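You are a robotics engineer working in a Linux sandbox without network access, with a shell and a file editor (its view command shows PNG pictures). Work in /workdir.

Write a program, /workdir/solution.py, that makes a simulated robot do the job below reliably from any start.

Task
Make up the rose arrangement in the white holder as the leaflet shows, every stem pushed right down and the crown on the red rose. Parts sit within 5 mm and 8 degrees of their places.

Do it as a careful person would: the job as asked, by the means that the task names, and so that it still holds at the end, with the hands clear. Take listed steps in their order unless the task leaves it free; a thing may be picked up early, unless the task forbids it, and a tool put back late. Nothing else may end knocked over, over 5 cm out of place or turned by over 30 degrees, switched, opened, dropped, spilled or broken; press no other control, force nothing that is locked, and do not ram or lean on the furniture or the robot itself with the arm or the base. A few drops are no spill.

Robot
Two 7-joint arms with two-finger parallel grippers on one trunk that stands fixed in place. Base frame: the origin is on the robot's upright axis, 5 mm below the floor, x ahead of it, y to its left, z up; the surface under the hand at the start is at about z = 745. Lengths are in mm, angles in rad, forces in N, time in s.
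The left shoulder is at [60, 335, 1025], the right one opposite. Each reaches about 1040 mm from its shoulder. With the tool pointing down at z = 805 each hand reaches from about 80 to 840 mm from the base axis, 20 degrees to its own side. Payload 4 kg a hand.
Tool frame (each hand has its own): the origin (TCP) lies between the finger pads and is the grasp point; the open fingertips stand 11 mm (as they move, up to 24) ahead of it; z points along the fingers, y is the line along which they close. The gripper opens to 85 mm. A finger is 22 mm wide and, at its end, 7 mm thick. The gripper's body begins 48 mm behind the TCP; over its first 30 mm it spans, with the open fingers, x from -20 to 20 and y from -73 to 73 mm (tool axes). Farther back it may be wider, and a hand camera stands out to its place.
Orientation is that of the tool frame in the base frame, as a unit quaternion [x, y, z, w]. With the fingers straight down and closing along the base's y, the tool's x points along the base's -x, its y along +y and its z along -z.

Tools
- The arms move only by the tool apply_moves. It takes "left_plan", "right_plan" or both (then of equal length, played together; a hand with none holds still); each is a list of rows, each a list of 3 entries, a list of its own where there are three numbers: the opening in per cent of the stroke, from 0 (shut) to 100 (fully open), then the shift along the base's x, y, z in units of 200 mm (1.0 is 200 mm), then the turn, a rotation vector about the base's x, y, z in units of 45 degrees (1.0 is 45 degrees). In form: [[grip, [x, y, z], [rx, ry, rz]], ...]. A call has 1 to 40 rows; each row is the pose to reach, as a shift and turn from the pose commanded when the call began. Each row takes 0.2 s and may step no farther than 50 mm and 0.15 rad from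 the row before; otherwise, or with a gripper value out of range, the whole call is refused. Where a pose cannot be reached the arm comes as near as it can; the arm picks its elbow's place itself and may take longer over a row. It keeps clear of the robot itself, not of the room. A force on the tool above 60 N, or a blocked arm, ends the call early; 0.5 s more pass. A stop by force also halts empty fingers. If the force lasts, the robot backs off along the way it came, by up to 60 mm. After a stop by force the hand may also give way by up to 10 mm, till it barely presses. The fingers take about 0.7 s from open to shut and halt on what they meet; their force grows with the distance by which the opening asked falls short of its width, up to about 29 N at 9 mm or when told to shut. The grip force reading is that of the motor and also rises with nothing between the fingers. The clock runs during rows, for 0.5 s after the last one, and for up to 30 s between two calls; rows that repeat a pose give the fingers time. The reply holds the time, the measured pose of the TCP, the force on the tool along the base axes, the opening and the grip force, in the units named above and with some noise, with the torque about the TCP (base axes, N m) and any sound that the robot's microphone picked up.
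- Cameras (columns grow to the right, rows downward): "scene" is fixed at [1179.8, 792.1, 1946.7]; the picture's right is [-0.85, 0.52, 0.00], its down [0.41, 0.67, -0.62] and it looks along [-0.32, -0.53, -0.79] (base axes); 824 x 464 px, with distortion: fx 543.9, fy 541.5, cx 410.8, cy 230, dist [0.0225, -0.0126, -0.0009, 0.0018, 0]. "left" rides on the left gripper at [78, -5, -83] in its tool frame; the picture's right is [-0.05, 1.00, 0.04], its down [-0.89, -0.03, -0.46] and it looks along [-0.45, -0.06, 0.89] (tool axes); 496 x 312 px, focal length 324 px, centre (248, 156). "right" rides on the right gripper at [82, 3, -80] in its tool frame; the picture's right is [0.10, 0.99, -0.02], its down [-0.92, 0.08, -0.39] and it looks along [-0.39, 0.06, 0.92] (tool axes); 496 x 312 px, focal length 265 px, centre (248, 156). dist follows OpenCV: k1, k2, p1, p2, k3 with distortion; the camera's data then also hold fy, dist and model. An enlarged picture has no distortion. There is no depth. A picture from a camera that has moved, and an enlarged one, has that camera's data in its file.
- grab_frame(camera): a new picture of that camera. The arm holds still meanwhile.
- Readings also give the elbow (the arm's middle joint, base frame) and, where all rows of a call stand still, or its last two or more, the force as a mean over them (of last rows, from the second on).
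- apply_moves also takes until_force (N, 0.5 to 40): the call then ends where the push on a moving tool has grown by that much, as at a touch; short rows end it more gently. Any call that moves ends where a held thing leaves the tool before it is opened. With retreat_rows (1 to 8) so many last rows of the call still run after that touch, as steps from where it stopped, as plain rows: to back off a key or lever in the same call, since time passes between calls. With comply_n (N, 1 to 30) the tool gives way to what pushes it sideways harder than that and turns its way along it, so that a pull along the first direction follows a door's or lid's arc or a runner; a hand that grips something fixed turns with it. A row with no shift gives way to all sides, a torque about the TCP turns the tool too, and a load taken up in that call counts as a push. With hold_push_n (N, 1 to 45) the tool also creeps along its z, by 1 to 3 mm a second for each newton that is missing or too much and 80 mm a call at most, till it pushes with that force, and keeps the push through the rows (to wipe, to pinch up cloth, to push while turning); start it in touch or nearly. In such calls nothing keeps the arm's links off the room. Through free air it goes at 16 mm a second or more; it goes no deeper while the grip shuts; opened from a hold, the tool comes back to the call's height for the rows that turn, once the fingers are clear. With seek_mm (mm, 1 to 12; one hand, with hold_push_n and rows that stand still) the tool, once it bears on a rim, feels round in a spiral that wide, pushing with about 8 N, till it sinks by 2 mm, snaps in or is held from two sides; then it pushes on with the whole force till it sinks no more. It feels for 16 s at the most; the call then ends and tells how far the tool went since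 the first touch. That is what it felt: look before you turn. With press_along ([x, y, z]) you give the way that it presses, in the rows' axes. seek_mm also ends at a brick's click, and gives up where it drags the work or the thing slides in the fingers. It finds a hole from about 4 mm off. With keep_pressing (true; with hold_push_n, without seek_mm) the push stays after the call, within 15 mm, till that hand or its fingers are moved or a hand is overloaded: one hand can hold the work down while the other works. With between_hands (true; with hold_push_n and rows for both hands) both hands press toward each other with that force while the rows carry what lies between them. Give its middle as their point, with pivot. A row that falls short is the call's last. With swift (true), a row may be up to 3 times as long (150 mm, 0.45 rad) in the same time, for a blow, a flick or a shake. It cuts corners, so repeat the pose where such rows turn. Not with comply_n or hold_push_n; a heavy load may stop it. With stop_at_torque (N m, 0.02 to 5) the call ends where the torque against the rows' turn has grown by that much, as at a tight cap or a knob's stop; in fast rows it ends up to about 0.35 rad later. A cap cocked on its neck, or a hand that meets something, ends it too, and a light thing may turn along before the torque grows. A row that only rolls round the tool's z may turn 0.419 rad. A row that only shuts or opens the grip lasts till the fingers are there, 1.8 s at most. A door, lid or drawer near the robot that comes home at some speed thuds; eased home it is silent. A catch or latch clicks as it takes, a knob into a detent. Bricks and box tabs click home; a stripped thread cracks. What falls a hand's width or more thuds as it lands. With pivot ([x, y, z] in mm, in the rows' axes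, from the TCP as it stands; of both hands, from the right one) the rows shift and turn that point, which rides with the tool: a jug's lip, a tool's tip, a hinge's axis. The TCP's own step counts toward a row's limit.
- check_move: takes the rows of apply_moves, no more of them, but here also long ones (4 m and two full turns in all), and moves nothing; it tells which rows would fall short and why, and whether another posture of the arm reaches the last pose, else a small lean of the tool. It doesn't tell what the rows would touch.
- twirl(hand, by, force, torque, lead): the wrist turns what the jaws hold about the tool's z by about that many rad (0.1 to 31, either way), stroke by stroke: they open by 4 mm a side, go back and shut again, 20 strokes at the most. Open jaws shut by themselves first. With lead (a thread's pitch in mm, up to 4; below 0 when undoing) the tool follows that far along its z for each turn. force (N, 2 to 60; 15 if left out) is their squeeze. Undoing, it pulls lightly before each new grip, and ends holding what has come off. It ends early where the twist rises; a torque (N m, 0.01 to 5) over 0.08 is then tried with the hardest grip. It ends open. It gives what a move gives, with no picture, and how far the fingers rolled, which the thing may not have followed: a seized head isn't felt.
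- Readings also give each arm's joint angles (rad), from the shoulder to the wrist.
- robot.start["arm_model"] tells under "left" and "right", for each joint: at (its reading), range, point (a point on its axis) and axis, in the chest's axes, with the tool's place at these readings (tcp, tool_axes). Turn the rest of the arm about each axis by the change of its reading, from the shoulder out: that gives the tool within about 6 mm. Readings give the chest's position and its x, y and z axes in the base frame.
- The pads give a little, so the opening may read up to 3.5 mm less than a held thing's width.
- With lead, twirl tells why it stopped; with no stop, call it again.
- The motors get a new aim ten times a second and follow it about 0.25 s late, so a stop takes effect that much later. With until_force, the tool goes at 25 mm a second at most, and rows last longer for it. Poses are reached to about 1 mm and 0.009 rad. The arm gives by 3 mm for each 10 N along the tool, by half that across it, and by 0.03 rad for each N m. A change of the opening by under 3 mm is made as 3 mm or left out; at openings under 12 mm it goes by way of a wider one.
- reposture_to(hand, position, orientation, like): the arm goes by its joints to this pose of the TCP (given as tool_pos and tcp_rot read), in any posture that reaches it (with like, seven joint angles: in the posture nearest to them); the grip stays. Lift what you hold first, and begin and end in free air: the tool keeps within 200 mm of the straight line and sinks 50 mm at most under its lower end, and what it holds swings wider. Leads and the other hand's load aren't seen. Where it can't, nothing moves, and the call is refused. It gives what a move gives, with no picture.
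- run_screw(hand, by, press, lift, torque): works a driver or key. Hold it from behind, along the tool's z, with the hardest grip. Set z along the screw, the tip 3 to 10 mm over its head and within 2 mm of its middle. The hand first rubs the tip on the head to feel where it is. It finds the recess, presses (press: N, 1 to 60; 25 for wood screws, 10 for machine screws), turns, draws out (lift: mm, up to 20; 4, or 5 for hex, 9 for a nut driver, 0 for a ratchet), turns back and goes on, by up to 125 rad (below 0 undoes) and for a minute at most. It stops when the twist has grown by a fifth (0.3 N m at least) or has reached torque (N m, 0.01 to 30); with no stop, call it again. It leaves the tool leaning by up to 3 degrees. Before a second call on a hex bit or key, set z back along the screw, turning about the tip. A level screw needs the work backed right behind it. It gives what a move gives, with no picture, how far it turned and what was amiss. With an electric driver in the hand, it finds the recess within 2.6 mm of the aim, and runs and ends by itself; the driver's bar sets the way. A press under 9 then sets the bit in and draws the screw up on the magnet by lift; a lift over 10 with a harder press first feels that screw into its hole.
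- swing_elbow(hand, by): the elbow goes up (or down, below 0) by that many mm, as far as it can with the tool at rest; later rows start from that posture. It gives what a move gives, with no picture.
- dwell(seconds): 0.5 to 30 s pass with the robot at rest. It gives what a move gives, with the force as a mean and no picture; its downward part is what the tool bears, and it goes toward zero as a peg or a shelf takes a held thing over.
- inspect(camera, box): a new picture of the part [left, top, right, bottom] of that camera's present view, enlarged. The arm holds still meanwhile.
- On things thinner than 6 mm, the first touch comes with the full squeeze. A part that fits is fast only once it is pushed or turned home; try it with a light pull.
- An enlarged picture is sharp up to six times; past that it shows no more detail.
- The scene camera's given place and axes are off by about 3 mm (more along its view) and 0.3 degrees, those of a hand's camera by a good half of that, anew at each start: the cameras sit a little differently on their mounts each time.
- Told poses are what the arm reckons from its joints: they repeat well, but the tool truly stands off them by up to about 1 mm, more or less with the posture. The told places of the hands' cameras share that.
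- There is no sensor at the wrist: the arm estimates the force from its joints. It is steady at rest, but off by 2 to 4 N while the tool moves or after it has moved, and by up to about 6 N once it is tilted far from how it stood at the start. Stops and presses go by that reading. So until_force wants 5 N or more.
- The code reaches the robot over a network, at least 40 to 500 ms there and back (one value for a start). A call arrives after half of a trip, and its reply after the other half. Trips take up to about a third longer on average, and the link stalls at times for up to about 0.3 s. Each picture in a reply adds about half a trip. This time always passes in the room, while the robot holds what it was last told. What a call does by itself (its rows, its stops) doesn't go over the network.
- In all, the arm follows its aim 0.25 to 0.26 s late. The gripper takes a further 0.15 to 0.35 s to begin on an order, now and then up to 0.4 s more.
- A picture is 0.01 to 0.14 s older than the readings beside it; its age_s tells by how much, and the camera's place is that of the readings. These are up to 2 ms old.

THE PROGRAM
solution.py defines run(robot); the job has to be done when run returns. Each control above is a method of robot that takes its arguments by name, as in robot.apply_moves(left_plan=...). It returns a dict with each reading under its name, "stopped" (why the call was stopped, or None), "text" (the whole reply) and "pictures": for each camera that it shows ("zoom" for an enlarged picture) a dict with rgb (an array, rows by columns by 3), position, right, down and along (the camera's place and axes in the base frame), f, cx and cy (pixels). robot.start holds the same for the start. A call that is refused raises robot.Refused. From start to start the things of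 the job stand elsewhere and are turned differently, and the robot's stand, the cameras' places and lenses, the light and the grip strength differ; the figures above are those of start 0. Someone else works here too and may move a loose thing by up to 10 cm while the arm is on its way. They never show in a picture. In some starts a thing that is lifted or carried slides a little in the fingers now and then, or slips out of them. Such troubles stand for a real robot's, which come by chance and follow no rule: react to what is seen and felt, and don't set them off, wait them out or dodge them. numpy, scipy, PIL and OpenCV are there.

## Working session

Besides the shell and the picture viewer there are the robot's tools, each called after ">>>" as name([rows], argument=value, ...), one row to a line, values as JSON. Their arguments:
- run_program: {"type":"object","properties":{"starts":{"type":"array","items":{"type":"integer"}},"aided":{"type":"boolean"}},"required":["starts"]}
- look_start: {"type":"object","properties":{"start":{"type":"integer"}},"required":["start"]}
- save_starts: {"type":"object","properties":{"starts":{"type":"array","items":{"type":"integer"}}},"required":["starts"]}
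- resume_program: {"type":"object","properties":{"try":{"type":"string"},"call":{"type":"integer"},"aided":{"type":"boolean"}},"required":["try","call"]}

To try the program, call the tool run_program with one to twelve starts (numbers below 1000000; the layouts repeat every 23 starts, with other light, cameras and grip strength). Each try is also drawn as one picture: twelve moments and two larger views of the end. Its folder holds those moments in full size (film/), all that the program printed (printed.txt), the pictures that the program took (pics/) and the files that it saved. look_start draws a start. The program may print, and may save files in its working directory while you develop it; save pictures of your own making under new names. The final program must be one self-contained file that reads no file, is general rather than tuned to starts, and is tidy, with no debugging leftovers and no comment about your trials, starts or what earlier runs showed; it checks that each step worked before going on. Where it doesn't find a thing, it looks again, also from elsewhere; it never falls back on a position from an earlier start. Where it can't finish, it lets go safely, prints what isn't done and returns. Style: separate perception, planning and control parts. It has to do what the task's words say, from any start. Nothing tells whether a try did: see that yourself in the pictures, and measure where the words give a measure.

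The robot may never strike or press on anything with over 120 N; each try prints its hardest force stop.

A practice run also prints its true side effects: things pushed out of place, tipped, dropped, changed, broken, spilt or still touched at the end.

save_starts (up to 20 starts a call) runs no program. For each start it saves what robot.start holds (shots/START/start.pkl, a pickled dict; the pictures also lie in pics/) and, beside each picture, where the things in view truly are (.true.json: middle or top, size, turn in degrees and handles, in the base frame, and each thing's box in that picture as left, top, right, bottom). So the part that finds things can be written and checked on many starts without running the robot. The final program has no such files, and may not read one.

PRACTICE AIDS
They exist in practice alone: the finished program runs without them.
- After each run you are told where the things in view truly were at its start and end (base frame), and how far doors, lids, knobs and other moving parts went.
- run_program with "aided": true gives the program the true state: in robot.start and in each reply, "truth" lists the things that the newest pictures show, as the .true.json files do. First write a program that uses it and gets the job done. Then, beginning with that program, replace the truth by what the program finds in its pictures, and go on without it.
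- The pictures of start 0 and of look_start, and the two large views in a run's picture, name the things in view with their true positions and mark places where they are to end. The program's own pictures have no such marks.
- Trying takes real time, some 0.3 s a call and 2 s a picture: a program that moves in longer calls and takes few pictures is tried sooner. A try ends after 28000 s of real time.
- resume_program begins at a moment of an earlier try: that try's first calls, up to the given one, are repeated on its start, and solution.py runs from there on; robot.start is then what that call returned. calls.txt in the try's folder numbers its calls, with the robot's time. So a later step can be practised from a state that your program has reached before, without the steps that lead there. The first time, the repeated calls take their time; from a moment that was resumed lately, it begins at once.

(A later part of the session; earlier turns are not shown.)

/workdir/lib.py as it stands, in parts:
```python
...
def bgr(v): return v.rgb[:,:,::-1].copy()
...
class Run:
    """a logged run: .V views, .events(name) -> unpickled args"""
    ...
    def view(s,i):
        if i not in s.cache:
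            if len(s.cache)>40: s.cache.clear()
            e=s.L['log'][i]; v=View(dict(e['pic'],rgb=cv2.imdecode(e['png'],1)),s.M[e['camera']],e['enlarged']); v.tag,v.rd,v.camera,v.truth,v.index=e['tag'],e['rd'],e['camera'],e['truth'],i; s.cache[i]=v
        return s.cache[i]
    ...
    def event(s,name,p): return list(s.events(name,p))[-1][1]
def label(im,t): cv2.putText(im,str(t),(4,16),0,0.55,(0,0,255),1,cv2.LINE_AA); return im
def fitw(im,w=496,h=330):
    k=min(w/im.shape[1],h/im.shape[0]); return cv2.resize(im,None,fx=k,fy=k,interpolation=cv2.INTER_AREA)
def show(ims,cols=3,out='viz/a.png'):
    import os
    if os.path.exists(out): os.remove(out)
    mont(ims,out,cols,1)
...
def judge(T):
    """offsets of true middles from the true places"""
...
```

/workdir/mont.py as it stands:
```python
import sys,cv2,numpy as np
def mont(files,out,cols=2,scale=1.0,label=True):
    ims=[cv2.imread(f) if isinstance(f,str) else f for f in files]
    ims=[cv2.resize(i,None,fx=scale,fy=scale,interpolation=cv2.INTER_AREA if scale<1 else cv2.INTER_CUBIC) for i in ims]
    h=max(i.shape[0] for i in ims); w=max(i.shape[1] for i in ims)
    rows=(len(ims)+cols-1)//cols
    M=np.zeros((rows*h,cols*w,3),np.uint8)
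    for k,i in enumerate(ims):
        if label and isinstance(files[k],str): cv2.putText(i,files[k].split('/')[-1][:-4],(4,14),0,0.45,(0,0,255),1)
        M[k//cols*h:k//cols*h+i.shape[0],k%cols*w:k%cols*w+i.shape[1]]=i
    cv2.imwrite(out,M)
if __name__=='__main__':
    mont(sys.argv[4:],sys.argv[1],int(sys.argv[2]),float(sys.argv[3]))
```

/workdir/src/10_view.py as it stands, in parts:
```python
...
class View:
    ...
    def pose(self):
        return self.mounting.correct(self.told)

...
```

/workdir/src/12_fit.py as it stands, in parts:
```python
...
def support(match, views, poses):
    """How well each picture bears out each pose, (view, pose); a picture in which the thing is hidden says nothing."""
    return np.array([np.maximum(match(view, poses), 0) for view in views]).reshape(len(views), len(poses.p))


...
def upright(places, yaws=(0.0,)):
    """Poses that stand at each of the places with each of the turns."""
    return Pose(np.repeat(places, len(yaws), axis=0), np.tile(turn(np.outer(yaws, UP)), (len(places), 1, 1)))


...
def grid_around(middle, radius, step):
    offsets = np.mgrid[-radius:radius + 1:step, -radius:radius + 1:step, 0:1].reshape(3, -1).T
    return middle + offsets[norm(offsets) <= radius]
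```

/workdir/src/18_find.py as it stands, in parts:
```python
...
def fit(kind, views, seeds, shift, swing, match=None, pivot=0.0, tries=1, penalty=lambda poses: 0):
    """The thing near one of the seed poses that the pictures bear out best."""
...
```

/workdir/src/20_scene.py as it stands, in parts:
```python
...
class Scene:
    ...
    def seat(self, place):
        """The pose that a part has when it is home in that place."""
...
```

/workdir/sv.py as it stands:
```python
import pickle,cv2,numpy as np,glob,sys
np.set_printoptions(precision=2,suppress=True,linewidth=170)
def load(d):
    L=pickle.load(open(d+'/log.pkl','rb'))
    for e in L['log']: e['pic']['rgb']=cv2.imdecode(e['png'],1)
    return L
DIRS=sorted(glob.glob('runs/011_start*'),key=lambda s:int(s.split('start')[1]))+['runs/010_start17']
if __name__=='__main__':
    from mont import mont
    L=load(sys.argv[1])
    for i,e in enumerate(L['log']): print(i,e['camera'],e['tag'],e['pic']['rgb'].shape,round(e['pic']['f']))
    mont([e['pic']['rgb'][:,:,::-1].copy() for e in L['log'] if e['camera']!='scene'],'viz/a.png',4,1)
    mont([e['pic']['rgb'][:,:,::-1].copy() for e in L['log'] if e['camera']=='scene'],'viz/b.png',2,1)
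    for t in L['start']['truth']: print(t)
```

```bash
cd /workdir && cat exp/rec.py lib.py sub.py v.py
```

```text
# ======== development logging only
import pickle, time, sys, traceback
np.set_printoptions(precision=1,suppress=True,linewidth=200)
LOG=[]; EV=[]; T0=time.time(); G={}
def say(*a): print('[%4d|%4d|c%d|p%d]'%(time.time()-T0,G.get('time',0),G.get('calls',0),len(LOG)),*a,file=open('log.txt','a'))
def _record(self,picture,camera,enlarged=False,_old=Cameras._view):
    rd=self.arms['left'].readings; f=sys._getframe(); names=[]
    while f: names.append(f.f_code.co_name); f=f.f_back
    names=[n for n in names if n not in ('_record','whole','close_up','_close_up','<listcomp>','<dictcomp>','w')]
    LOG.append(dict(pic={k:v for k,v in picture.items() if k!='rgb'},png=cv2.imencode('.jpg',np.ascontiguousarray(picture['rgb']),[cv2.IMWRITE_JPEG_QUALITY,100,cv2.IMWRITE_JPEG_SAMPLING_FACTOR,cv2.IMWRITE_JPEG_SAMPLING_FACTOR_444])[1],camera=camera,enlarged=enlarged,tag=names[0],
       truth=G.get('truth'),rd={k:v for k,v in rd.items() if k.startswith(('left_','right_','time'))}))
    v=_old(self,picture,camera,enlarged); v.index=len(LOG)-1; G['mountings']=self.mountings; return v
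Cameras._view=_record
class _P(pickle.Pickler):
    def persistent_id(self,o):
        if isinstance(o,View): return ('view',o.index)
        if isinstance(o,type) and o.__name__ in globals() and globals()[o.__name__] is o and o.__module__==Pose.__module__: return ('class',o.__name__)
def snap(o):
    import io; b=io.BytesIO(); _P(b).dump(o); return b.getvalue()
def event(name,*a): EV.append((name,len(LOG),G.get('calls',0),snap(a)))
def vs_truth(kind,pose):
    c=pose.point(0,0,kind.length/2); C=[t for t in G.get('truth') or [] if kind.name.split()[0] in t['name']]
    if not C: return ''
    t=min(C,key=lambda t:norm(t['centre']-c))
    return 'ERR %s tilt %.1f/%d'%(c-t['centre'],np.degrees(angle_between(pose.z,UP)),t['tilt'])+(' yaw %.0f'%np.degrees(wrap(bearing(pose.x)-np.radians(t['yaw']),np.pi)) if kind.name=='butterfly' else '')
def hook(owner,name,after=None,before=None):
    old=owner[name] if isinstance(owner,dict) else getattr(owner,name)
    def w(*a,**k):
        if before: before(*a,**k)
        r=old(*a,**k)
        if after: after(r,*a,**k)
        return r
    if isinstance(owner,dict): owner[name]=w
    else: setattr(owner,name,w)
def lean(h): return np.degrees(np.arctan2(-h.r[2,0],-h.r[2,2]))
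def tdesc(t): return '%s%s(%d,%d,%d t%d|%d/%d)'%(t.kind.name[:3],'^' if t.stands else '',*t.middle,np.degrees(angle_between(t.pose.z,UP)),t.best*100,t.second*100)
for _n in ('take_stock','track_holder','check_place','review'):
    if hasattr(Scene,_n): hook(Scene,_n,before=lambda *a,_n=_n,**k:event(_n,*a))
for _n in ('find_held','find_again'): hook(globals(),_n,before=lambda *a,_n=_n:event(_n,*a))
for _n in ('pick','seat','lay_down'): hook(Planner,_n,before=lambda *a,_n=_n,**k:event(_n,*a))
hook(Scene,'take_stock',lambda r,s,v:say('stock',bool(r),len(v),' '.join(tdesc(t) for t in s.fixtures[:2]+s.loose)))
hook(Scene,'track_holder',lambda r,s,v:say('  holder',r,s.holder.top,'%.1f'%np.degrees(s.holder.yaw),*[(t['centre'][:2],t['yaw']) for t in G.get('truth') or [] if 'holder' in t['name']]))
if hasattr(Scene,'check_place'): hook(Scene,'check_place',lambda r,s,v,k,p:say('CHECK',k.name,p,r,*((tdesc(s.seated[p]),vs_truth(k,s.seated[p].pose),'| seat',vs_truth(k,s.seat(p))) if r else (vs_truth(k,s.seat(p)),))))
hook(globals(),'find_again',lambda r,t,v:say('  again',tdesc(r[0]),'%.2f'%r[1],'moved',r[0].middle-t.middle,vs_truth(t.kind,r[0].pose)))
hook(globals(),'measure_stem',lambda r,*a:G.update(doubt='%.1f/%.1f'%(r[1],np.degrees(r[2]))))
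hook(globals(),'find_held',lambda r,v,tr,k,p,e:say('  held',len(v),r[1],G.pop('doubt',''),'tip moved',p.local(r[0].p)-p.local(e.p),'swung %.1f'%np.degrees(angle_between(r[0].z,e.z)),vs_truth(k,r[0])))
hook(globals(),'calibrate',lambda r,h,s,m:say('calib',len(s),h.top,'%.1f %.3f'%(np.degrees(h.yaw),h.scale),'max %.2f'%max(norm(x.errors(h).mean(axis=0)) for x in s)))
hook(Planner,'pick',lambda r,*a,**k:say('PICK',r and '%s %s cost %.1f lean %d w%d direct %s'%(r.hand,tdesc(r.thing),r.cost,lean(r.thing.pose.inverse()@r.tool),r.grip.opening,r.direct)))
hook(Planner,'seat',lambda r,*a:say('  seat',r and (r.place,r.short)))
hook(Planner,'lay_down',lambda r,*a:say('  LAY',r and r.tool.p))
hook(Arm,'push',lambda r,a,g,s,f:(r>1.5 or s<4) and say('  push left %.1f'%r,'F',a._read('ft_force'),'w',a.width))
hook(Arm,'grip',lambda r,a,o:o==0 and say('  shut',a.width))
hook(Trouble,'__init__',lambda r,t,*a:say('  !',type(t).__name__,*a))
class _Robot:
    def __init__(s,r): s.r=r; s.start=r.start; s.Refused=r.Refused; G['truth']=r.start.get('truth')
    def __getattr__(s,n):
        def call(**k):
            G['calls']=G.get('calls',0)+1; r=getattr(s.r,n)(**k); G.update({x:r[x] for x in ('time','truth') if x in r})
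            snd=[(x,r[x]) for x in r if 'sound' in x or 'heard' in x]
            if n=='reposture_to': say('  reposture')
            if snd or r['stopped'] and 'until_force' not in k: say('  STOP',r['stopped'],snd)
            elif r['stopped'] and r['stopped'][:25] not in G.setdefault('seen',set()): G['seen'].add(r['stopped'][:25]); say('  stop',r['stopped'])
            return r
        return call
def run(robot,_run=run):
    import builtins; globals()['print']=lambda *a,**k:builtins.print(*a,**k) if k or not a[0].startswith('Setback') else say(*a)
    try: _run(_Robot(robot))
    except Exception: say(traceback.format_exc()); print('CRASH')
    finally:
        try:
            if G.get('truth'): G['truth']=robot.grab_frame(camera='scene')['truth']
        except Exception: pass
        say('END'); pickle.dump(dict(start={k:v for k,v in robot.start.items() if k!='pictures'},end=G.get('truth'),log=LOG,events=EV,mountings=snap(G.get('mountings'))),open('log.pkl','wb'))
import glob as _g
for _f in sorted(_g.glob('/workdir/src/*.py')): exec(compile(open(_f).read(),_f,'exec'))
from sv import load,DIRS
from mont import mont
import sys,time,pickle
def views_of(L):
    M={n:Mounting() for n in HANDS+('scene',)}
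    V=[]
    for e in L['log']:
        v=View(e['pic'],M[e['camera']],abs(e['pic']['f']-L['start']['pictures'][e['camera']]['f'])>1); v.tag=e['tag']; v.rd=e['rd']; v.camera=e['camera']; V.append(v)
    return V,M
def truth(L,n): return [t for t in L['start']['truth'] if n in t['name']]
def bgr(v): return v.rgb[:,:,::-1].copy()
def grey(m): return cv2.cvtColor((np.clip(np.nan_to_num(m),0,1)*255).astype(np.uint8),cv2.COLOR_GRAY2BGR)
def survey(d):
    L=load(d); V,M=views_of(L); ho=truth(L,'holder')[0]
    H=Holder(np.array([*ho['centre'][:2],844.])+[15,-15,0]); S=[]
    for v in V:
        if v.project(H.top)[1]<1.2 or not v.shows(H.top): continue
        s=Sighting(v,H,45,0.1 if S else np.pi/3)
        if len(s.numbers)>=6: S.append(s); H.top,H.yaw=s.top,s.yaw
    calibrate(H,S,M); return L,V,H
def dots(im,v,pts,c=(0,0,255),r=1,k=1):
    for p in v.project(np.reshape(pts,(-1,3)))[0]:
        if np.abs(p).max()<5000: cv2.circle(im,tuple(((p*k+(k-1)/2)*16).round().astype(int)),int(r*16),c,-1,cv2.LINE_AA,4)
def draw(v,things,k=1):
    im=cv2.resize(bgr(v),None,fx=k,fy=k,interpolation=cv2.INTER_CUBIC)
    for t in things:
        if t is None: continue
        for s in t.solids():
            if isinstance(s,Lathe):
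                if isinstance(t.kind,Frill): dots(im,v,t.pose.place(t.kind.radius*heading(circle(40))+t.kind.middle*UP),(0,0,255),1,k)
                else: dots(im,v,outline(v,s.pose[None],s.section,24)[0],(255,0,0) if 'red' in t.kind.name else (0,0,255),1,k)
            elif isinstance(s,Rod): dots(im,v,np.linspace(s.a,s.b,4),(255,0,255),1,k)
            else: dots(im,v,s.pose.place(np.array(np.meshgrid(*[[-1,1]]*3)).reshape(3,-1).T*s.half),(255,0,0),1.5,k)
    return im
def compare(L,things):
    T=[t for t in L['start']['truth'] if 'holder' not in t['name'] and any(w in t['name'] for w in ('rose','butterfly','crown','frill','stem block'))]; out=[]
    for t in things:
        if t is None: out.append('NONE'); continue
        if t.kind.name=='leaflet': continue
        c=t.pose.point(0,0,t.kind.half[2] if t.kind.name=='block' else t.kind.length/2); C=[x for x in T if t.kind.name.split()[0] in x['name']]
        x=min(C,key=lambda x:norm(x['centre']-c)) if C else None
        if x is None or norm(x['centre']-c)>15: out.append('EXTRA %s %s'%(t.kind.name,c.round())); continue
        T.remove(x); out.append('%s%.1f/%d'%(t.kind.name[:3],norm(x['centre']-c),np.degrees(angle_between(t.pose.z,UP))-x['tilt']))
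    return ' '.join(out+['MISSING %s %s t%d'%(x['name'],x['centre'],x['tilt']) for x in T])
import io
class Run:
    """a logged run: .V views, .events(name) -> unpickled args"""
    def __init__(s,d):
        if not d.startswith('runs/'): d='runs/'+d.replace('_','_start')
        s.d=d; s.L=pickle.load(open(d+'/log.pkl','rb')); s.cache={}; s.M=s.un(s.L['mountings'])
        if not hasattr(s.M['left'],'casts'):
            for m in s.M.values(): m.casts={False:[],True:[]}
            f0={}
            for i,e in enumerate(s.L['log']):
                e['enlarged']=abs(f0.setdefault(e['camera'],e['pic']['f'])-e['pic']['f'])>1
                if i<30: s.view(i)
    def view(s,i):
        if i not in s.cache:
            if len(s.cache)>40: s.cache.clear()
            e=s.L['log'][i]; v=View(dict(e['pic'],rgb=cv2.imdecode(e['png'],1)),s.M[e['camera']],e['enlarged']); v.tag,v.rd,v.camera,v.truth,v.index=e['tag'],e['rd'],e['camera'],e['truth'],i; s.cache[i]=v
        return s.cache[i]
    def un(s,b):
        class U(pickle.Unpickler):
            def persistent_load(u,p): return s.view(p[1]) if p[0]=='view' else globals()[p[1]]
        return U(io.BytesIO(b)).load()
    def events(s,name,p=None):
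        for n,pi,c,b in s.L['events']:
            if n==name and (p is None or pi in np.atleast_1d(p)): yield pi,s.un(b)
    def event(s,name,p): return list(s.events(name,p))[-1][1]
def label(im,t): cv2.putText(im,str(t),(4,16),0,0.55,(0,0,255),1,cv2.LINE_AA); return im
def fitw(im,w=496,h=330):
    k=min(w/im.shape[1],h/im.shape[0]); return cv2.resize(im,None,fx=k,fy=k,interpolation=cv2.INTER_AREA)
def show(ims,cols=3,out='viz/a.png'):
    import os
    if os.path.exists(out): os.remove(out)
    mont(ims,out,cols,1)
def true_err(v,kind,pose):
    c=pose.point(0,0,kind.length/2); C=[t for t in v.truth or [] if kind.name.split()[0] in t['name']]
    if not C: return np.full(3,np.nan),np.nan
    t=min(C,key=lambda t:norm(t['centre']-c)); return c-t['centre'],np.degrees(angle_between(pose.z,UP))-t['tilt']
def judge(T):
    """offsets of true middles from the true places"""
    g=lambda n:[t for t in T if n in t['name']]
    if not g('holder'): return 'no holder'
    ho=g('holder')[0]; H=Holder(np.array([*ho['centre'][:2],ho['foot_top_z'][1]],float)); H.scale=s=ho['size'][0]/180; H.yaw=np.radians(ho['yaw']); S=Scene(H); out=[]
    for n,k in (('frill',S.frill),('cream',S.cream),('red stem',S.red),('butterfly',S.butterfly),('crown',S.crown)):
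        for t in g(n):
            if norm((t['centre']-H.top)[:2])>110: continue
            P=[H.holes[p]-H.DEPTH*s*UP if k.stem else S.foot+71*s*UP if p=='frill' else H.top+(113.7-43.3-14)*s*UP for p in S.steps[k]]
            E=[t['centre']-p-k.length/2*UP for p in P]; j=np.argmin(norm(E))
            out.append('%s%.1f/%d'%(n[:3],norm(E[j]),t['tilt'])+('y%d'%round(np.degrees(wrap(np.radians(t['yaw'])-H.yaw-H.ANGLES[S.steps[k][j]]-np.pi/2,np.pi))) if k is S.butterfly else ''))
    return ' '.join(out)
def sub(f,a,b,n=1):
    import glob
    if not f.endswith('.py'): f=glob.glob('/workdir/src/'+f+'*')[0]
    s=open(f).read(); assert a in s,(f,a); open(f,'w').write(s.replace(a,b) if n==0 else s.replace(a,b,n))
from lib import *
R=Run(sys.argv[1]); I=[j for a in sys.argv[2:] for j in (range(int(a.split('-')[0]),int(a.split('-')[1])+1) if '-' in a else [int(a)])]
show([label(fitw(bgr(R.view(i)),*((496,330) if len(I)<10 else (400,260))),'%d %s %s'%(i,R.view(i).camera,R.view(i).tag)) for i in I],3 if len(I)<10 else 4)
```

```bash
cd /workdir && for s in 46 49 54; do echo "=== $s"; grep -E "!|Setback|PICK|LAY|STOP|Stopped|Not done" runs/013_start$s/log.txt | cut -c1-190; done
```

```text
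=== 46
[ 107|  99|c52|p20] PICK left fri(859,329,808 t0|72/31) cost 0.7 lean 0 w28 direct True
[ 173| 166|c85|p27] PICK right cre(405,-141,767 t89|74/61) cost 1.7 lean 45 w57 direct True
[ 258| 263|c132|p35] PICK right cre(433,-313,764 t92|77/55) cost 1.9 lean 35 w57 direct True
[ 312| 321|c165|p42] PICK right cre^(650,-195,817 t2|78/72) cost 0.1 lean 14 w57 direct True
[ 360| 369|c196|p49] PICK right cre^(620,-254,817 t3|71/63) cost 0.3 lean 25 w57 direct True
[ 410| 422|c229|p56] PICK right cre^(582,-193,817 t4|75/74) cost 0.3 lean 25 w57 direct True
[ 475| 493|c267|p64] PICK None
[ 475| 493|c267|p64]   ! Trouble there is no way to take a cream rose
[ 475| 493|c267|p64] Setback: there is no way to take a cream rose.
[ 561| 589|c307|p76] PICK None
[ 561| 589|c307|p76]   ! Trouble there is no way to take a cream rose
[ 561| 589|c307|p76] Setback: there is no way to take a cream rose.
[ 653| 707|c350|p87] PICK None
[ 653| 707|c350|p87]   ! Trouble there is no way to take a cream rose
[ 653| 707|c350|p87] Setback: there is no way to take a cream rose.
[ 747| 819|c394|p99] PICK None
[ 747| 819|c394|p99]   ! Trouble there is no way to take a cream rose
[ 747| 819|c394|p99] Setback: there is no way to take a cream rose.
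[ 850| 957|c447|p111] PICK None
[ 850| 957|c447|p111]   ! Trouble there is no way to take a cream rose
[ 850| 957|c447|p111] Setback: there is no way to take a cream rose.
[ 929|1049|c487|p123] PICK None
[ 929|1049|c487|p123]   ! Trouble there is no way to take a cream rose
[ 929|1049|c487|p123] Setback: there is no way to take a cream rose.
[1024|1160|c531|p135] PICK None
[1024|1160|c531|p135]   ! Trouble there is no way to take a cream rose
[1024|1160|c531|p135] Setback: there is no way to take a cream rose.
[1110|1267|c573|p147] PICK None
[1110|1267|c573|p147]   ! Trouble there is no way to take a cream rose
[1110|1267|c573|p147] Setback: there is no way to take a cream rose.
[1202|1381|c619|p159] PICK None
[1202|1381|c619|p159]   ! Trouble there is no way to take a cream rose
[1202|1381|c619|p159] Setback: there is no way to take a cream rose.
=== 49
[ 175| 141|c65|p23] PICK left fri(610,649,801 t0|62/55) cost 0.0 lean 0 w28 direct True
[ 250| 217|c101|p32] PICK left cre(756,156,758 t91|67/67) cost 3.6 lean 65 w59 direct True
[ 322| 298|c144|p39] PICK left cre^(382,113,810 t3|82/79) cost 0.1 lean 15 w59 direct True
[ 354| 331|c164|p44]   ! Trouble the holder isn't seen where it was
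[ 354| 331|c164|p44] Setback: the holder isn't seen where it was.
[ 354| 331|c164|p44]   LAY None
[ 354| 331|c164|p44]   LAY None
[ 354| 331|c164|p44]   LAY None
[ 354| 331|c164|p44]   LAY None
[ 354| 331|c164|p44]   ! Trouble there is no place to lay the cream rose down
[ 354| 331|c164|p44] Setback: there is no place to lay the cream rose down.
[ 354| 331|c164|p44]   LAY None
[ 354| 331|c164|p44]   LAY None
[ 354| 331|c164|p44]   LAY None
[ 354| 331|c164|p44]   LAY None
[ 354| 331|c164|p44]   ! Trouble there is no place to lay the cream rose down
[ 354| 331|c164|p44] Setback: there is no place to lay the cream rose down.
[ 354| 331|c164|p44]   LAY None
[ 354| 331|c164|p44]   LAY None
[ 354| 331|c164|p44]   LAY None
[ 354| 331|c164|p44]   LAY None
[ 354| 331|c164|p44]   ! Trouble there is no place to lay the cream rose down
[ 354| 331|c164|p44] Setback: there is no place to lay the cream rose down.
[ 354| 331|c164|p44]   LAY None
[ 354| 331|c164|p44]   LAY None
[ 354| 331|c164|p44]   LAY None
[ 354| 331|c164|p44]   LAY None
[ 354| 331|c164|p44]   ! Trouble there is no place to lay the cream rose down
[ 354| 331|c164|p44] Setback: there is no place to lay the cream rose down.
[ 354| 331|c164|p44]   LAY None
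[ 354| 331|c164|p44]   LAY None
[ 354| 331|c164|p44]   LAY None
[ 354| 331|c164|p44]   LAY None
[ 354| 331|c164|p44]   ! Trouble there is no place to lay the cream rose down
[ 354| 331|c164|p44] Setback: there is no place to lay the cream rose down.
[ 354| 331|c164|p44]   LAY None
[ 354| 331|c164|p44]   LAY None
[ 354| 331|c164|p44]   LAY None
[ 354| 331|c164|p44]   LAY None
[ 354| 331|c164|p44]   ! Trouble there is no place to lay the cream rose down
[ 354| 331|c164|p44] Setback: there is no place to lay the cream rose down.
[ 354| 331|c164|p44]   LAY None
[ 354| 331|c164|p44]   LAY None
[ 354| 331|c164|p44]   LAY None
[ 354| 331|c164|p44]   LAY None
[ 354| 331|c164|p44]   ! Trouble there is no place to lay the cream rose down
[ 354| 331|c164|p44] Setback: there is no place to lay the cream rose down.
[ 355| 331|c164|p44]   LAY None
[ 355| 331|c164|p44]   LAY None
[ 355| 331|c164|p44]   LAY None
[ 355| 331|c164|p44]   LAY None
[ 355| 331|c164|p44]   ! Trouble there is no place to lay the cream rose down
[ 355| 331|c164|p44] Setback: there is no place to lay the cream rose down.
=== 54
[ 233| 154|c73|p26] PICK left fri(651,687,807 t0|75/67) cost 0.0 lean 0 w28 direct True
[ 314| 234|c114|p35] PICK left cre^(424,148,816 t3|88/75) cost 0.1 lean 14 w59 direct True
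[ 360| 280|c145|p42] PICK left cre^(562,96,817 t2|73/63) cost 0.1 lean 14 w59 direct True
[ 410| 331|c176|p49] PICK left cre^(555,164,817 t3|86/67) cost 0.1 lean 15 w59 direct True
[ 472| 399|c216|p57] PICK right cre(313,285,763 t91|71/70) cost 6.6 lean 65 w59 direct True
[ 501| 439|c234|p58]   ! NoWay the right arm has no room to change its posture
[ 501| 439|c234|p58]   ! NoWay the right arm has no room to change its posture
[ 545| 485|c261|p65] PICK right cre(556,335,765 t134|57/55) cost 18.1 lean 135 w21 direct False
[ 562| 508|c274|p66]   ! Trouble the cream rose has to be laid down and taken anew
[ 562| 508|c274|p66] Setback: the cream rose has to be laid down and taken anew.
[ 564| 508|c274|p66]   LAY [333.2 245.2 778. ]
[ 572| 518|c277|p66]   ! NoWay the right arm has no room to change its posture
[ 573| 518|c278|p66]   ! NoWay the right arm can't change its posture: it found no way there; nothing moved
[ 652| 608|c323|p78] PICK left cre(335,299,765 t88|70/69) cost 1.3 lean 25 w59 direct True
[ 705| 670|c359|p85] PICK left cre(307,153,767 t88|67/65) cost 3.1 lean 45 w59 direct True
[ 772| 747|c406|p93] PICK left red^(500,47,843 t2|64/52) cost 0.1 lean 14 w59 direct True
[ 813| 791|c437|p100] PICK left but^(630,61,869 t2|74/26) cost 0.0 lean 9 w23 direct True
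[ 827| 809|c449|p101]   STOP stopped in row 8 (left hand): the held thing left the tool; the commanded pose is now the measured one []
[ 827| 809|c449|p101]   ! Trouble the butterfly has slipped out of the left hand
[ 827| 809|c449|p101] Setback: the butterfly has slipped out of the left hand.
[ 862| 840|c472|p110] PICK left but^(608,201,869 t3|70/69) cost 0.0 lean 10 w23 direct True
[ 904| 889|c503|p117] PICK left but^(609,135,869 t2|67/57) cost 0.1 lean 10 w23 direct True
[ 951| 933|c534|p124] PICK None
[ 951| 933|c534|p124]   ! Trouble there is no way to take a butterfly
[ 951| 933|c534|p124] Setback: there is no way to take a butterfly.
[1011| 989|c566|p136] PICK None
[1011| 989|c566|p136]   ! Trouble there is no way to take a butterfly
[1011| 989|c566|p136] Setback: there is no way to take a butterfly.
[1072|1051|c598|p148] PICK None
[1072|1051|c598|p148]   ! Trouble there is no way to take a butterfly
[1072|1051|c598|p148] Setback: there is no way to take a butterfly.
[1107|1091|c621|p157] PICK None
[1107|1091|c621|p157]   ! Trouble there is no way to take a butterfly
[1107|1091|c621|p157] Setback: there is no way to take a butterfly.
[1159|1147|c653|p169]   ! Trouble no butterfly is to be seen
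[1159|1147|c653|p169] Setback: no butterfly is to be seen.
[1193|1188|c676|p178] PICK None
[1193|1188|c676|p178]   ! Trouble there is no way to take a butterfly
[1193|1188|c676|p178] Setback: there is no way to take a butterfly.
[1250|1249|c708|p190] PICK None
[1250|1249|c708|p190]   ! Trouble there is no way to take a butterfly
[1250|1249|c708|p190] Setback: there is no way to take a butterfly.
```

```bash
cd /workdir && cat > g.sh <<'EOF'
#!/bin/bash
# g.sh RUN starts... : troubles only, deduplicated
r=$1; shift
for s in "$@"; do echo "=== $s $(tail -1 runs/${r}_start$s/log.txt | cut -c1-30)"; grep -E " ! |LAY|STOP|Stopped|Not done|Error|TRUE" runs/${r}_start$s/log.txt | sed -E 's/^\[ *[0-9]+\| *([0-9]+)\|(c[0-9]+)\|(p[0-9]+)\] +/\2 \3 /' | awk '{k=$0; sub(/^c[0-9]+ p[0-9]+ /,"",k); if(n[k]++<3) print}' | cut -c1-150; done
EOF
chmod +x g.sh; ./g.sh 013 47 50 53 55 58 62 60 63 67; python3 -c "
from lib import *
for s in (46,47,49,50,53,54,55,58,60,62,63,67):
    print(s, judge(Run('013_%d'%s).L['end']))
"
```

```text
=== 47 [ 824| 803|c502|p114] END
c319 p75 ! NoWay a pose is out of the left arm's reach
c385 p88 ! NoWay the left arm has no room to change its posture
=== 50 [ 894| 971|c517|p110] END
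c103 p30 ! NoWay the left arm can't change its posture: it found no way there; nothing moved
c213 p47 ! NoWay the right arm has no room to change its posture
c221 p49 ! NoWay the left arm can't change its posture: it found no way there; nothing moved
c223 p49 ! NoWay the left arm can't change its posture: it found no way there; nothing moved
=== 53 [1089|1051|c622|p139] END
c266 p66 ! NoWay the cream rose lies a little elsewhere
c280 p67 ! Trouble the grasp on the cream rose failed
c372 p88 ! Trouble the cream rose has to be laid down and taken anew
c372 p88 LAY [504.3 105.2 778.7]
=== 55 [1208|1190|c723|p165] END
c188 p50 ! NoWay the right arm can't change its posture: it found no way there; nothing moved
c291 p70 ! Trouble the cream rose has to be laid down and taken anew
c291 p70 LAY [579.2 -76.  768.2]
c344 p82 ! NoWay the left arm has no room to change its posture
c344 p82 ! NoWay the left arm has no room to change its posture
c344 p82 ! NoWay the left arm has no room to change its posture
c353 p83 ! NoWay there is no clear way for the left arm
c387 p90 ! Trouble the cream rose has to be laid down and taken anew
c387 p90 LAY [579.5 -75.7 768.2]
c624 p137 ! Trouble the crown isn't seen where it was
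c663 p149 ! Trouble no crown is to be seen
=== 58 [1423|1532|c751|p180] END
c242 p58 ! NoWay the left arm can't change its posture: it found no way there; nothing moved
c248 p60 ! Trouble the cream rose has to be laid down and taken anew
c248 p60 LAY [637.1 657.4 773.8]
c307 p75 ! NoWay there is no clear way for the right arm
c378 p88 ! Trouble no cream rose is to be seen
c423 p101 ! Trouble the cream rose has to be laid down and taken anew
c423 p101 LAY [677.8 633.5 778.8]
c481 p114 ! NoWay the left arm has no room to change its posture
c481 p114 ! NoWay the left arm has no room to change its posture
c481 p114 ! NoWay the left arm has no room to change its posture
c529 p123 ! NoWay the right arm can't change its posture: it found no way there; nothing moved
c531 p123 ! NoWay the right arm can't change its posture: it found no way there; nothing moved
c531 p123 ! NoWay there is no clear way for the right arm
c533 p123 ! NoWay the right arm can't change its posture: it found no way there; nothing moved
c621 p142 ! Trouble no butterfly is to be seen
c684 p161 ! Trouble no crown is to be seen
=== 62 [ 948|1002|c544|p127] END
c227 p57 ! Trouble no cream rose is to be seen
c291 p73 ! NoWay the right arm can't change its posture: it found no way there; nothing moved
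=== 60 [1136|1179|c727|p194] END
c291 p66 ! Trouble the cream rose has to be laid down and taken anew
c291 p66 LAY [456.9 744.9 775.4]
c432 p99 ! Trouble no butterfly is to be seen
c468 p111 ! Trouble no butterfly is to be seen
c500 p123 ! Trouble no butterfly is to be seen
c635 p162 ! Trouble no crown is to be seen
c665 p173 ! Trouble the crown isn't seen where it was
c689 p182 ! Trouble there is no way to take a crown
c721 p194 ! Trouble no crown is to be seen
c725 p194 ! NoWay the left arm can't change its posture: it found no way there; nothing moved
=== 63 [1272|1229|c659|p161] END
c63 p22 ! Trouble the frill isn't seen where it was
c201 p57 ! NoWay the left arm has no room to change its posture
c201 p57 ! NoWay the left arm has no room to change its posture
c201 p57 ! NoWay the left arm has no room to change its posture
c210 p58 ! NoWay there is no clear way for the left arm
c309 p79 ! Trouble the cream rose has to be laid down and taken anew
c309 p79 LAY [849.6  40.8 759.9]
c312 p79 ! NoWay the right arm has no room to change its posture
c312 p79 ! NoWay the right arm has no room to change its posture
c312 p79 ! NoWay the right arm has no room to change its posture
c496 p120 ! Trouble the butterfly isn't seen in its place
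c532 p132 ! Trouble no butterfly is to be seen
c654 p161 ! Trouble the butterfly has to be laid down and taken anew
c654 p161 LAY None
c654 p161 LAY None
c654 p161 LAY None
c654 p161 ! Trouble there is no place to lay the butterfly down
c654 p161 ! Trouble there is no place to lay the butterfly down
c654 p161 ! Trouble there is no place to lay the butterfly down
=== 67 [ 958| 996|c542|p152] END
c170 p43 ! Trouble the holder isn't seen where it was
c170 p43 LAY [557.4 -34.  772.8]
c357 p83 ! Trouble there is no way to take a cream rose
c380 p92 ! Trouble there is no way to take a cream rose
c414 p104 ! Trouble no cream rose is to be seen
c437 p113 ! Trouble there is no way to take a cream rose
46 fri1.0/0 cre1.8/2 cre1.7/0 cre71.3/137 cre1.9/0 cre1.2/0 cre2.2/0
47 fri0.1/0 cre1.6/4 cre0.9/0 cre1.6/4 cre1.0/0 cre1.5/2 cre1.9/2 red1.8/2 but7.5/3y2 but5.9/3y1 but4.4/4y-1 cro4.8/2
49 fri1.4/0 cre2.3/2
50 fri0.7/0 cre1.1/2 cre1.0/0 cre1.0/4 cre1.0/0 cre1.5/0 cre1.6/3 red2.3/2 but1.2/0y2 but3.0/2y2 but1.0/0y1 cro4.6/2
53 fri1.4/0 cre1.5/3 cre2.1/0 cre1.8/2 cre1.8/3 cre1.1/0 cre0.9/0 red2.2/3 but5.7/3y-1 but6.6/4y0 but2.4/1y2 cro4.3/3
54 fri2.2/0 cre1.4/0 cre1.7/4 cre2.2/3 cre1.4/0 cre1.5/3 cre1.2/4 red1.6/0 but4.5/2y-5 but1.0/0y2
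55 fri1.0/0 cre0.7/0 cre1.8/4 cre1.2/0 cre1.4/0 cre1.5/4 cre0.7/0 red1.8/1 but7.1/4y2 but5.6/3y1 but6.7/4y3 cro5.2/1
58 fri0.8/0 cre0.7/0 cre1.0/0 cre0.6/0 cre1.4/3 cre2.1/3 cre1.4/0 red3.2/3 but4.6/3y-3 but0.3/0y2 but0.6/0y2 cro6.3/3
60 fri0.1/0 cre2.2/3 cre1.4/2 cre1.6/4 cre2.4/3 cre1.4/0 cre2.2/3 red2.3/2 but2.5/0y-1 but1.7/0y-1 but2.3/1y-1
62 fri1.3/0 cre1.7/3 cre1.9/0 cre2.4/3 cre1.0/0 cre1.7/3 cre0.8/0 red3.6/4 but3.9/3y-5 but6.6/4y0 but7.1/4y-2 cro7.6/4
63 fri1.0/0 cre1.5/3 cre1.1/0 cre0.8/0 cre1.3/4 cre1.4/3 cre1.9/4 red2.4/3 but5.9/5y33 but2.1/0y-2
67 fri1.0/0 cre1.6/3 cre1.0/0 cre1.8/3 cre1.5/3 cre1.2/1
```

```bash
cd /workdir && python3 -c "
from lib import *
np.set_printoptions(precision=1,suppress=True,linewidth=200)
for s in (47,50,53,55,58,62):
    T=Run('013_%d'%s).L['end']; g=lambda n:[t for t in T if n in t['name']][0]
    ho,r,c=g('holder'),g('red stem'),g('crown'); top=np.array([*ho['centre'][:2],ho['foot_top_z'][1]]); k=ho['size'][0]/180
    print(s,'%.3f'%k,'red',r['centre']-top,r['tilt'],np.array(r['foot_top_z'])-top[2],'crown',c['centre']-top,c['tilt'],np.array(c['foot_top_z'])-top[2])
print(c)
"; for s in 47 62 58; do tail -14 runs/013_start$s/log.txt | cut -c18-170; done
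```

```text
47 1.022 red [ 1. -1. 15.] 2 [-44.  74.] crown [ 4. -2. 70.] 2 [59. 82.]
50 0.983 red [-2.  1. 14.] 2 [-43.  71.] crown [-4.  2. 67.] 2 [56. 78.]
53 1.039 red [-2.  0. 15.] 3 [-46.  75.] crown [-4.  0. 71.] 3 [59. 83.]
55 1.028 red [-1.  1. 15.] 1 [-45.  74.] crown [-3.  4. 70.] 1 [59. 82.]
58 0.994 red [ 1. -3. 14.] 3 [-44.  71.] crown [ 2. -6. 67.] 3 [56. 79.]
62 1.022 red [-2. -3. 14.] 4 [-46.  74.] crown [-3. -7. 69.] 4 [57. 81.]
{'name': 'little crown', 'centre': [582.0, 469.0, 921.0], 'size': [37.0, 37.0, 21.0], 'yaw': -36.0, 'tilt': 4, 'foot_top_z': [909.0, 933.0]}
107] CHECK butterfly 9 True but^(542,45,916 t2|60/41) ERR [ 1.6 -0.  -1.7] tilt 2.8/3 yaw 1 | seat ERR [ 1.4  3.3 -1.9] tilt 0.0/3 yaw 1
107] PICK left cro(344,133,750 t0|75/68) cost 0.3 lean 0 w55 direct True
108]   again cro(344,133,750 t0|80/80) 0.81 moved [-0.2 -0.3  0. ] ERR [ 1.2 -0.5 -0.4] tilt 0.0/0
108]   shut 37.3
108]   seat ('crown', 0)
110]   held 2 True  tip moved [1.8 0.2 1.6] swung 4.4 ERR [-0.2 -1.  -2.7] tilt 4.4/0
110]   seat ('crown', 0)
112]   holder True [530.2 117.  841.6] -49.5 ([530.0, 117.0], -50.0)
112]   stop stopped in row 12 (left hand): the force on the tool changed by as much as was asked; the commanded pose now lies on the row's line, as far a
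112]   shut 37.3
112]   push left 4.1 F [-0.3  2.2  1. ] w 37.3
114]   holder True [530.2 117.  841.6] -49.5 ([530.0, 117.0], -50.0)
114] CHECK crown crown True cro(534,114,911 t1|73/68) ERR [ 0.1 -0.7  0.4] tilt 2.0/2 | seat ERR [-1.1 -0.6 -1.6] tilt 0.0/2
114] END
120] CHECK butterfly 7 True but^(553,541,926 t3|74/72) ERR [ 1.3 -3.5 -0.7] tilt 3.3/4 yaw 1 | seat ERR [ 2.3 -7.3 -0.9] tilt 0.0/4 yaw 0
120] PICK left cro(394,498,760 t0|64/63) cost 0.1 lean 0 w55 direct True
121]   again cro(394,498,760 t0|80/80) 0.80 moved [0.  0.1 0. ] ERR [ 0.5  0.1 -0.4] tilt 0.0/0
121]   shut 36.9
121]   seat ('crown', 0)
123]   held 2 True  tip moved [0.2 0.3 0.9] swung 4.5 ERR [ 0.7  0.8 -1.4] tilt 4.5/0
123]   seat ('crown', 0)
125]   holder True [585.  474.9 851.6] 26.4 ([585.0, 476.0], -94.0)
125]   stop stopped in row 12 (left hand): the force on the tool changed by as much as was asked; the commanded pose now lies on the row's line, as far a
125]   shut 36.9
125]   push left 4.5 F [-1.2  1.4  0.6] w 36.9
127]   holder True [585.  474.9 851.6] 26.4 ([585.0, 476.0], -94.0)
127] CHECK crown crown True cro(582,469,920 t3|73/70) ERR [0.2 0.5 0.2] tilt 3.0/4 | seat ERR [ 2.9  6.7 -0.3] tilt 0.0/4
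127] END
170] stock False 7 lea(951,370,1010 t0|68/39) blo(510,198,739 t0|82/79)
170] stock False 7 lea(951,370,1010 t0|68/39) blo(510,198,739 t0|82/79)
173] stock True 10 lea(950,370,1009 t0|67/55) blo(510,198,739 t0|82/79) cro(437,631,749 t0|62/54)
173] PICK left cro(437,631,749 t0|62/54) cost 0.1 lean 0 w54 direct True
174]   again cro(435,630,749 t0|76/76) 0.77 moved [-1.9 -1.5  0. ] ERR [ 0.3 -0.6  0.5] tilt 0.0/0
174]   shut 36.0
174]   seat ('crown', 0)
176]   held 2 True  tip moved [ 0.6 -0.9  2.9] swung 2.7 ERR [-0.6 -0.1 -1.6] tilt 2.7/0
176]   seat ('crown', 0)
178]   holder True [551.9 477.6 837.7] -28.2 ([552.0, 478.0], 92.0)
178]   push left 2.3 F [0.5 1.3 3.6] w 36.0
180]   holder True [551.9 477.6 837.7] -28.2 ([552.0, 478.0], 92.0)
180] CHECK crown crown True cro(554,471,907 t1|73/61) ERR [ 0.  -0.2  2.9] tilt 1.4/3 | seat ERR [ 0.2  0.8 -0.6] tilt 0.0/3
180] END
```

```bash
cd /workdir && grep -n "" runs/013_start63/log.txt | sed -n '/c46[0-9]|/,/c53[3-9]|/p' | cut -c1-230 | head -24; echo ...; grep -A16 "c6[23][0-9]|.*PICK" runs/013_start63/log.txt | cut -c12-200 | head -20; echo; grep -B12 -m1 "holder isn't" runs/013_start49/log.txt | cut -c12-200;  grep -B6 -m1 "holder isn't" runs/013_start67/log.txt | cut -c12-200
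```

```text
134:[ 901| 880|c463|p113]   holder True [724.3 220.7 836.3] -15.8 ([724.0, 221.0], -136.0)
135:[ 901| 880|c463|p113] CHECK butterfly 9 True but^(772,171,912 t0|78/37) ERR [-0.6 -1.2  0.5] tilt 0.4/0 yaw 0 | seat ERR [-1.  -1.5  0.4] tilt 0.0/0 yaw 2
136:[ 901| 880|c463|p113] PICK right but^(676,-146,859 t3|78/50) cost 2.1 lean -39 w61 direct True
137:[ 907| 891|c467|p113]   reposture
138:[ 907| 891|c468|p114]   again but^(676,-147,859 t3|68/46) 0.46 moved [ 0.4 -1.  -0.3] ERR [2.9 1.  0.2] tilt 3.1/3 yaw 0
139:[ 912| 898|c472|p114]   shut 39.2
140:[ 914| 900|c473|p114]   seat (8, 0)
141:[ 921| 905|c478|p116]   held 2 True 0.7/0.2 tip moved [10.1 -1.  12.7] swung 0.6 ERR [10.   2.   0.8] tilt 0.8/1 yaw 7
142:[ 921| 905|c478|p116]   seat (8, 0)
143:[ 930| 913|c485|p118]   holder True [724.3 220.7 836.3] -15.8 ([724.0, 221.0], -136.0)
144:[ 941| 924|c490|p118]   push left 3.4 F [ 1.4 -0.5  2.1] w 33.6
145:[ 949| 932|c496|p120]   holder True [724.3 220.7 836.3] -15.8 ([724.0, 221.0], -136.0)
146:[ 949| 932|c496|p120] CHECK butterfly 8 False ERR [ 7.8 -2.1  0.4] tilt 0.0/4 yaw 29
147:[ 949| 932|c496|p120]   ! Trouble the butterfly isn't seen in its place
148:[ 949| 932|c496|p120] Setback: the butterfly isn't seen in its place.
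149:[ 954| 937|c500|p122]   holder True [724.3 220.7 836.3] -15.8 ([724.0, 221.0], -136.0)
150:[ 990| 980|c523|p129] stock False 7 lea(1057,-100,1007 t0|67/51) blo(600,-73,731 t0|85/52) cro(579,243,742 t0|68/67)
151:[ 994| 980|c523|p129] stock False 7 lea(1057,-100,1007 t0|67/51) blo(600,-73,731 t0|85/52) cro(579,243,742 t0|68/67)
152:[1018|1005|c532|p132] stock False 10 lea(1057,-100,1007 t0|67/50) blo(600,-73,731 t0|85/52) cro(579,243,742 t0|68/67)
153:[1018|1005|c532|p132]   ! Trouble no butterfly is to be seen
154:[1018|1005|c532|p132] Setback: no butterfly is to be seen.
155:[1028|1022|c538|p134]   holder True [724.3 220.7 836.3] -15.8 ([724.0, 221.0], -136.0)
...

c131|p37]   push left 1.0 F [2.3 5.4 1.6] w 46.0
c134|p37]   shut 0.0
c139|p37]   push left 3.1 F [-0.3 -0.9  1.9] w 0.0
c144|p39]   holder True [552.  386.8 839.6] 2.8 ([553.0, 387.0], 3.0)
c144|p39] CHECK cream rose 2 True cre^(574,436,863 t1|92/91) ERR [-0.3 -0.7  0.1] tilt 2.0/2 | seat ERR [ 1.2 -1.2 -0.1] tilt 0.0/2
c144|p39] PICK left cre^(382,113,810 t3|82/79) cost 0.1 lean 15 w59 direct True
c148|p40]   again cre^(381,113,810 t4|83/83) 0.84 moved [-0.6 -0.1 -0.1] ERR [-0.5 -1.2  0.5] tilt 4.4/4
c152|p40]   shut 46.5
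c153|p40]   seat (5, 0)
c158|p42]   held 2 True 0.9/0.9 tip moved [ 0.2 -2.5 -0.7] swung 1.7 ERR [ 0.  -1.   0.6] tilt 1.6/2
c158|p42]   seat (6, 0)
c164|p44]   holder False [552.  386.8 839.6] 2.8 ([553.0, 387.0], 3.0)
c164|p44]   ! Trouble the holder isn't seen where it was
c153|p38]   shut 45.9
c154|p38]   seat (6, 24)
c159|p40]   held 2 False 6.8/6.0 tip moved [ 1.   2.  -2.7] swung 2.8 ERR [-0.4 -0.9  1.2] tilt 2.5/2
c162|p41]   held 3 True 0.7/0.3 tip moved [ 0.7  1.8 -0.8] swung 1.6 ERR [-0.6 -0.9  0.8] tilt 1.5/1
c164|p41]   seat (6, 24)
c170|p43]   holder False [739.4 -81.6 843.9] -28.8 ([740.0, -82.0], -149.0)
c170|p43]   ! Trouble the holder isn't seen where it was
```

```bash
cd /workdir && cat > t.py <<'EOF'
from lib import *
ims=[]
for r,I in (('013_49',(42,43)),('013_67',(41,42)),('013_63',(113,114,115,118,119))):
    R=Run(r)
    for i in I: ims.append(label(fitw(bgr(R.view(i))),'%s %d'%(r,i)))
show(ims,3)
for r,p in (('013_49',44),('013_67',43)):
    R=Run(r); s,V=R.event('track_holder',p); f=s.seated['frill']
    print(support(s.frill.match,V,f.pose[None]).T)
    rough = fit(s.frill, V, upright(grid_around(f.pose.p, 150, 8)), [4, 4, 0], 0, partial(s.frill.match, width=14)); print(rough.pose.p-f.pose.p, rough.best)
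    fr = fit(s.frill, V, rough.pose, [2, 2, 0], 0); print(fr.pose.p-f.pose.p, fr.best, fr.pose.p-s.seat('frill').p)
EOF
python3 t.py
```

```text
[[0.18 0.22]]
[5.07 1.91 0.  ] 0.3736993
[0.2  0.44 0.  ] 0.23306924 [ 0.35 -0.78 -1.4 ]
[[0.18 0.  ]]
[174.11  63.96   0.  ] 0.72499686
[141.11  51.8    0.  ] 0.54605067 [142.31  49.93  -1.63]
```

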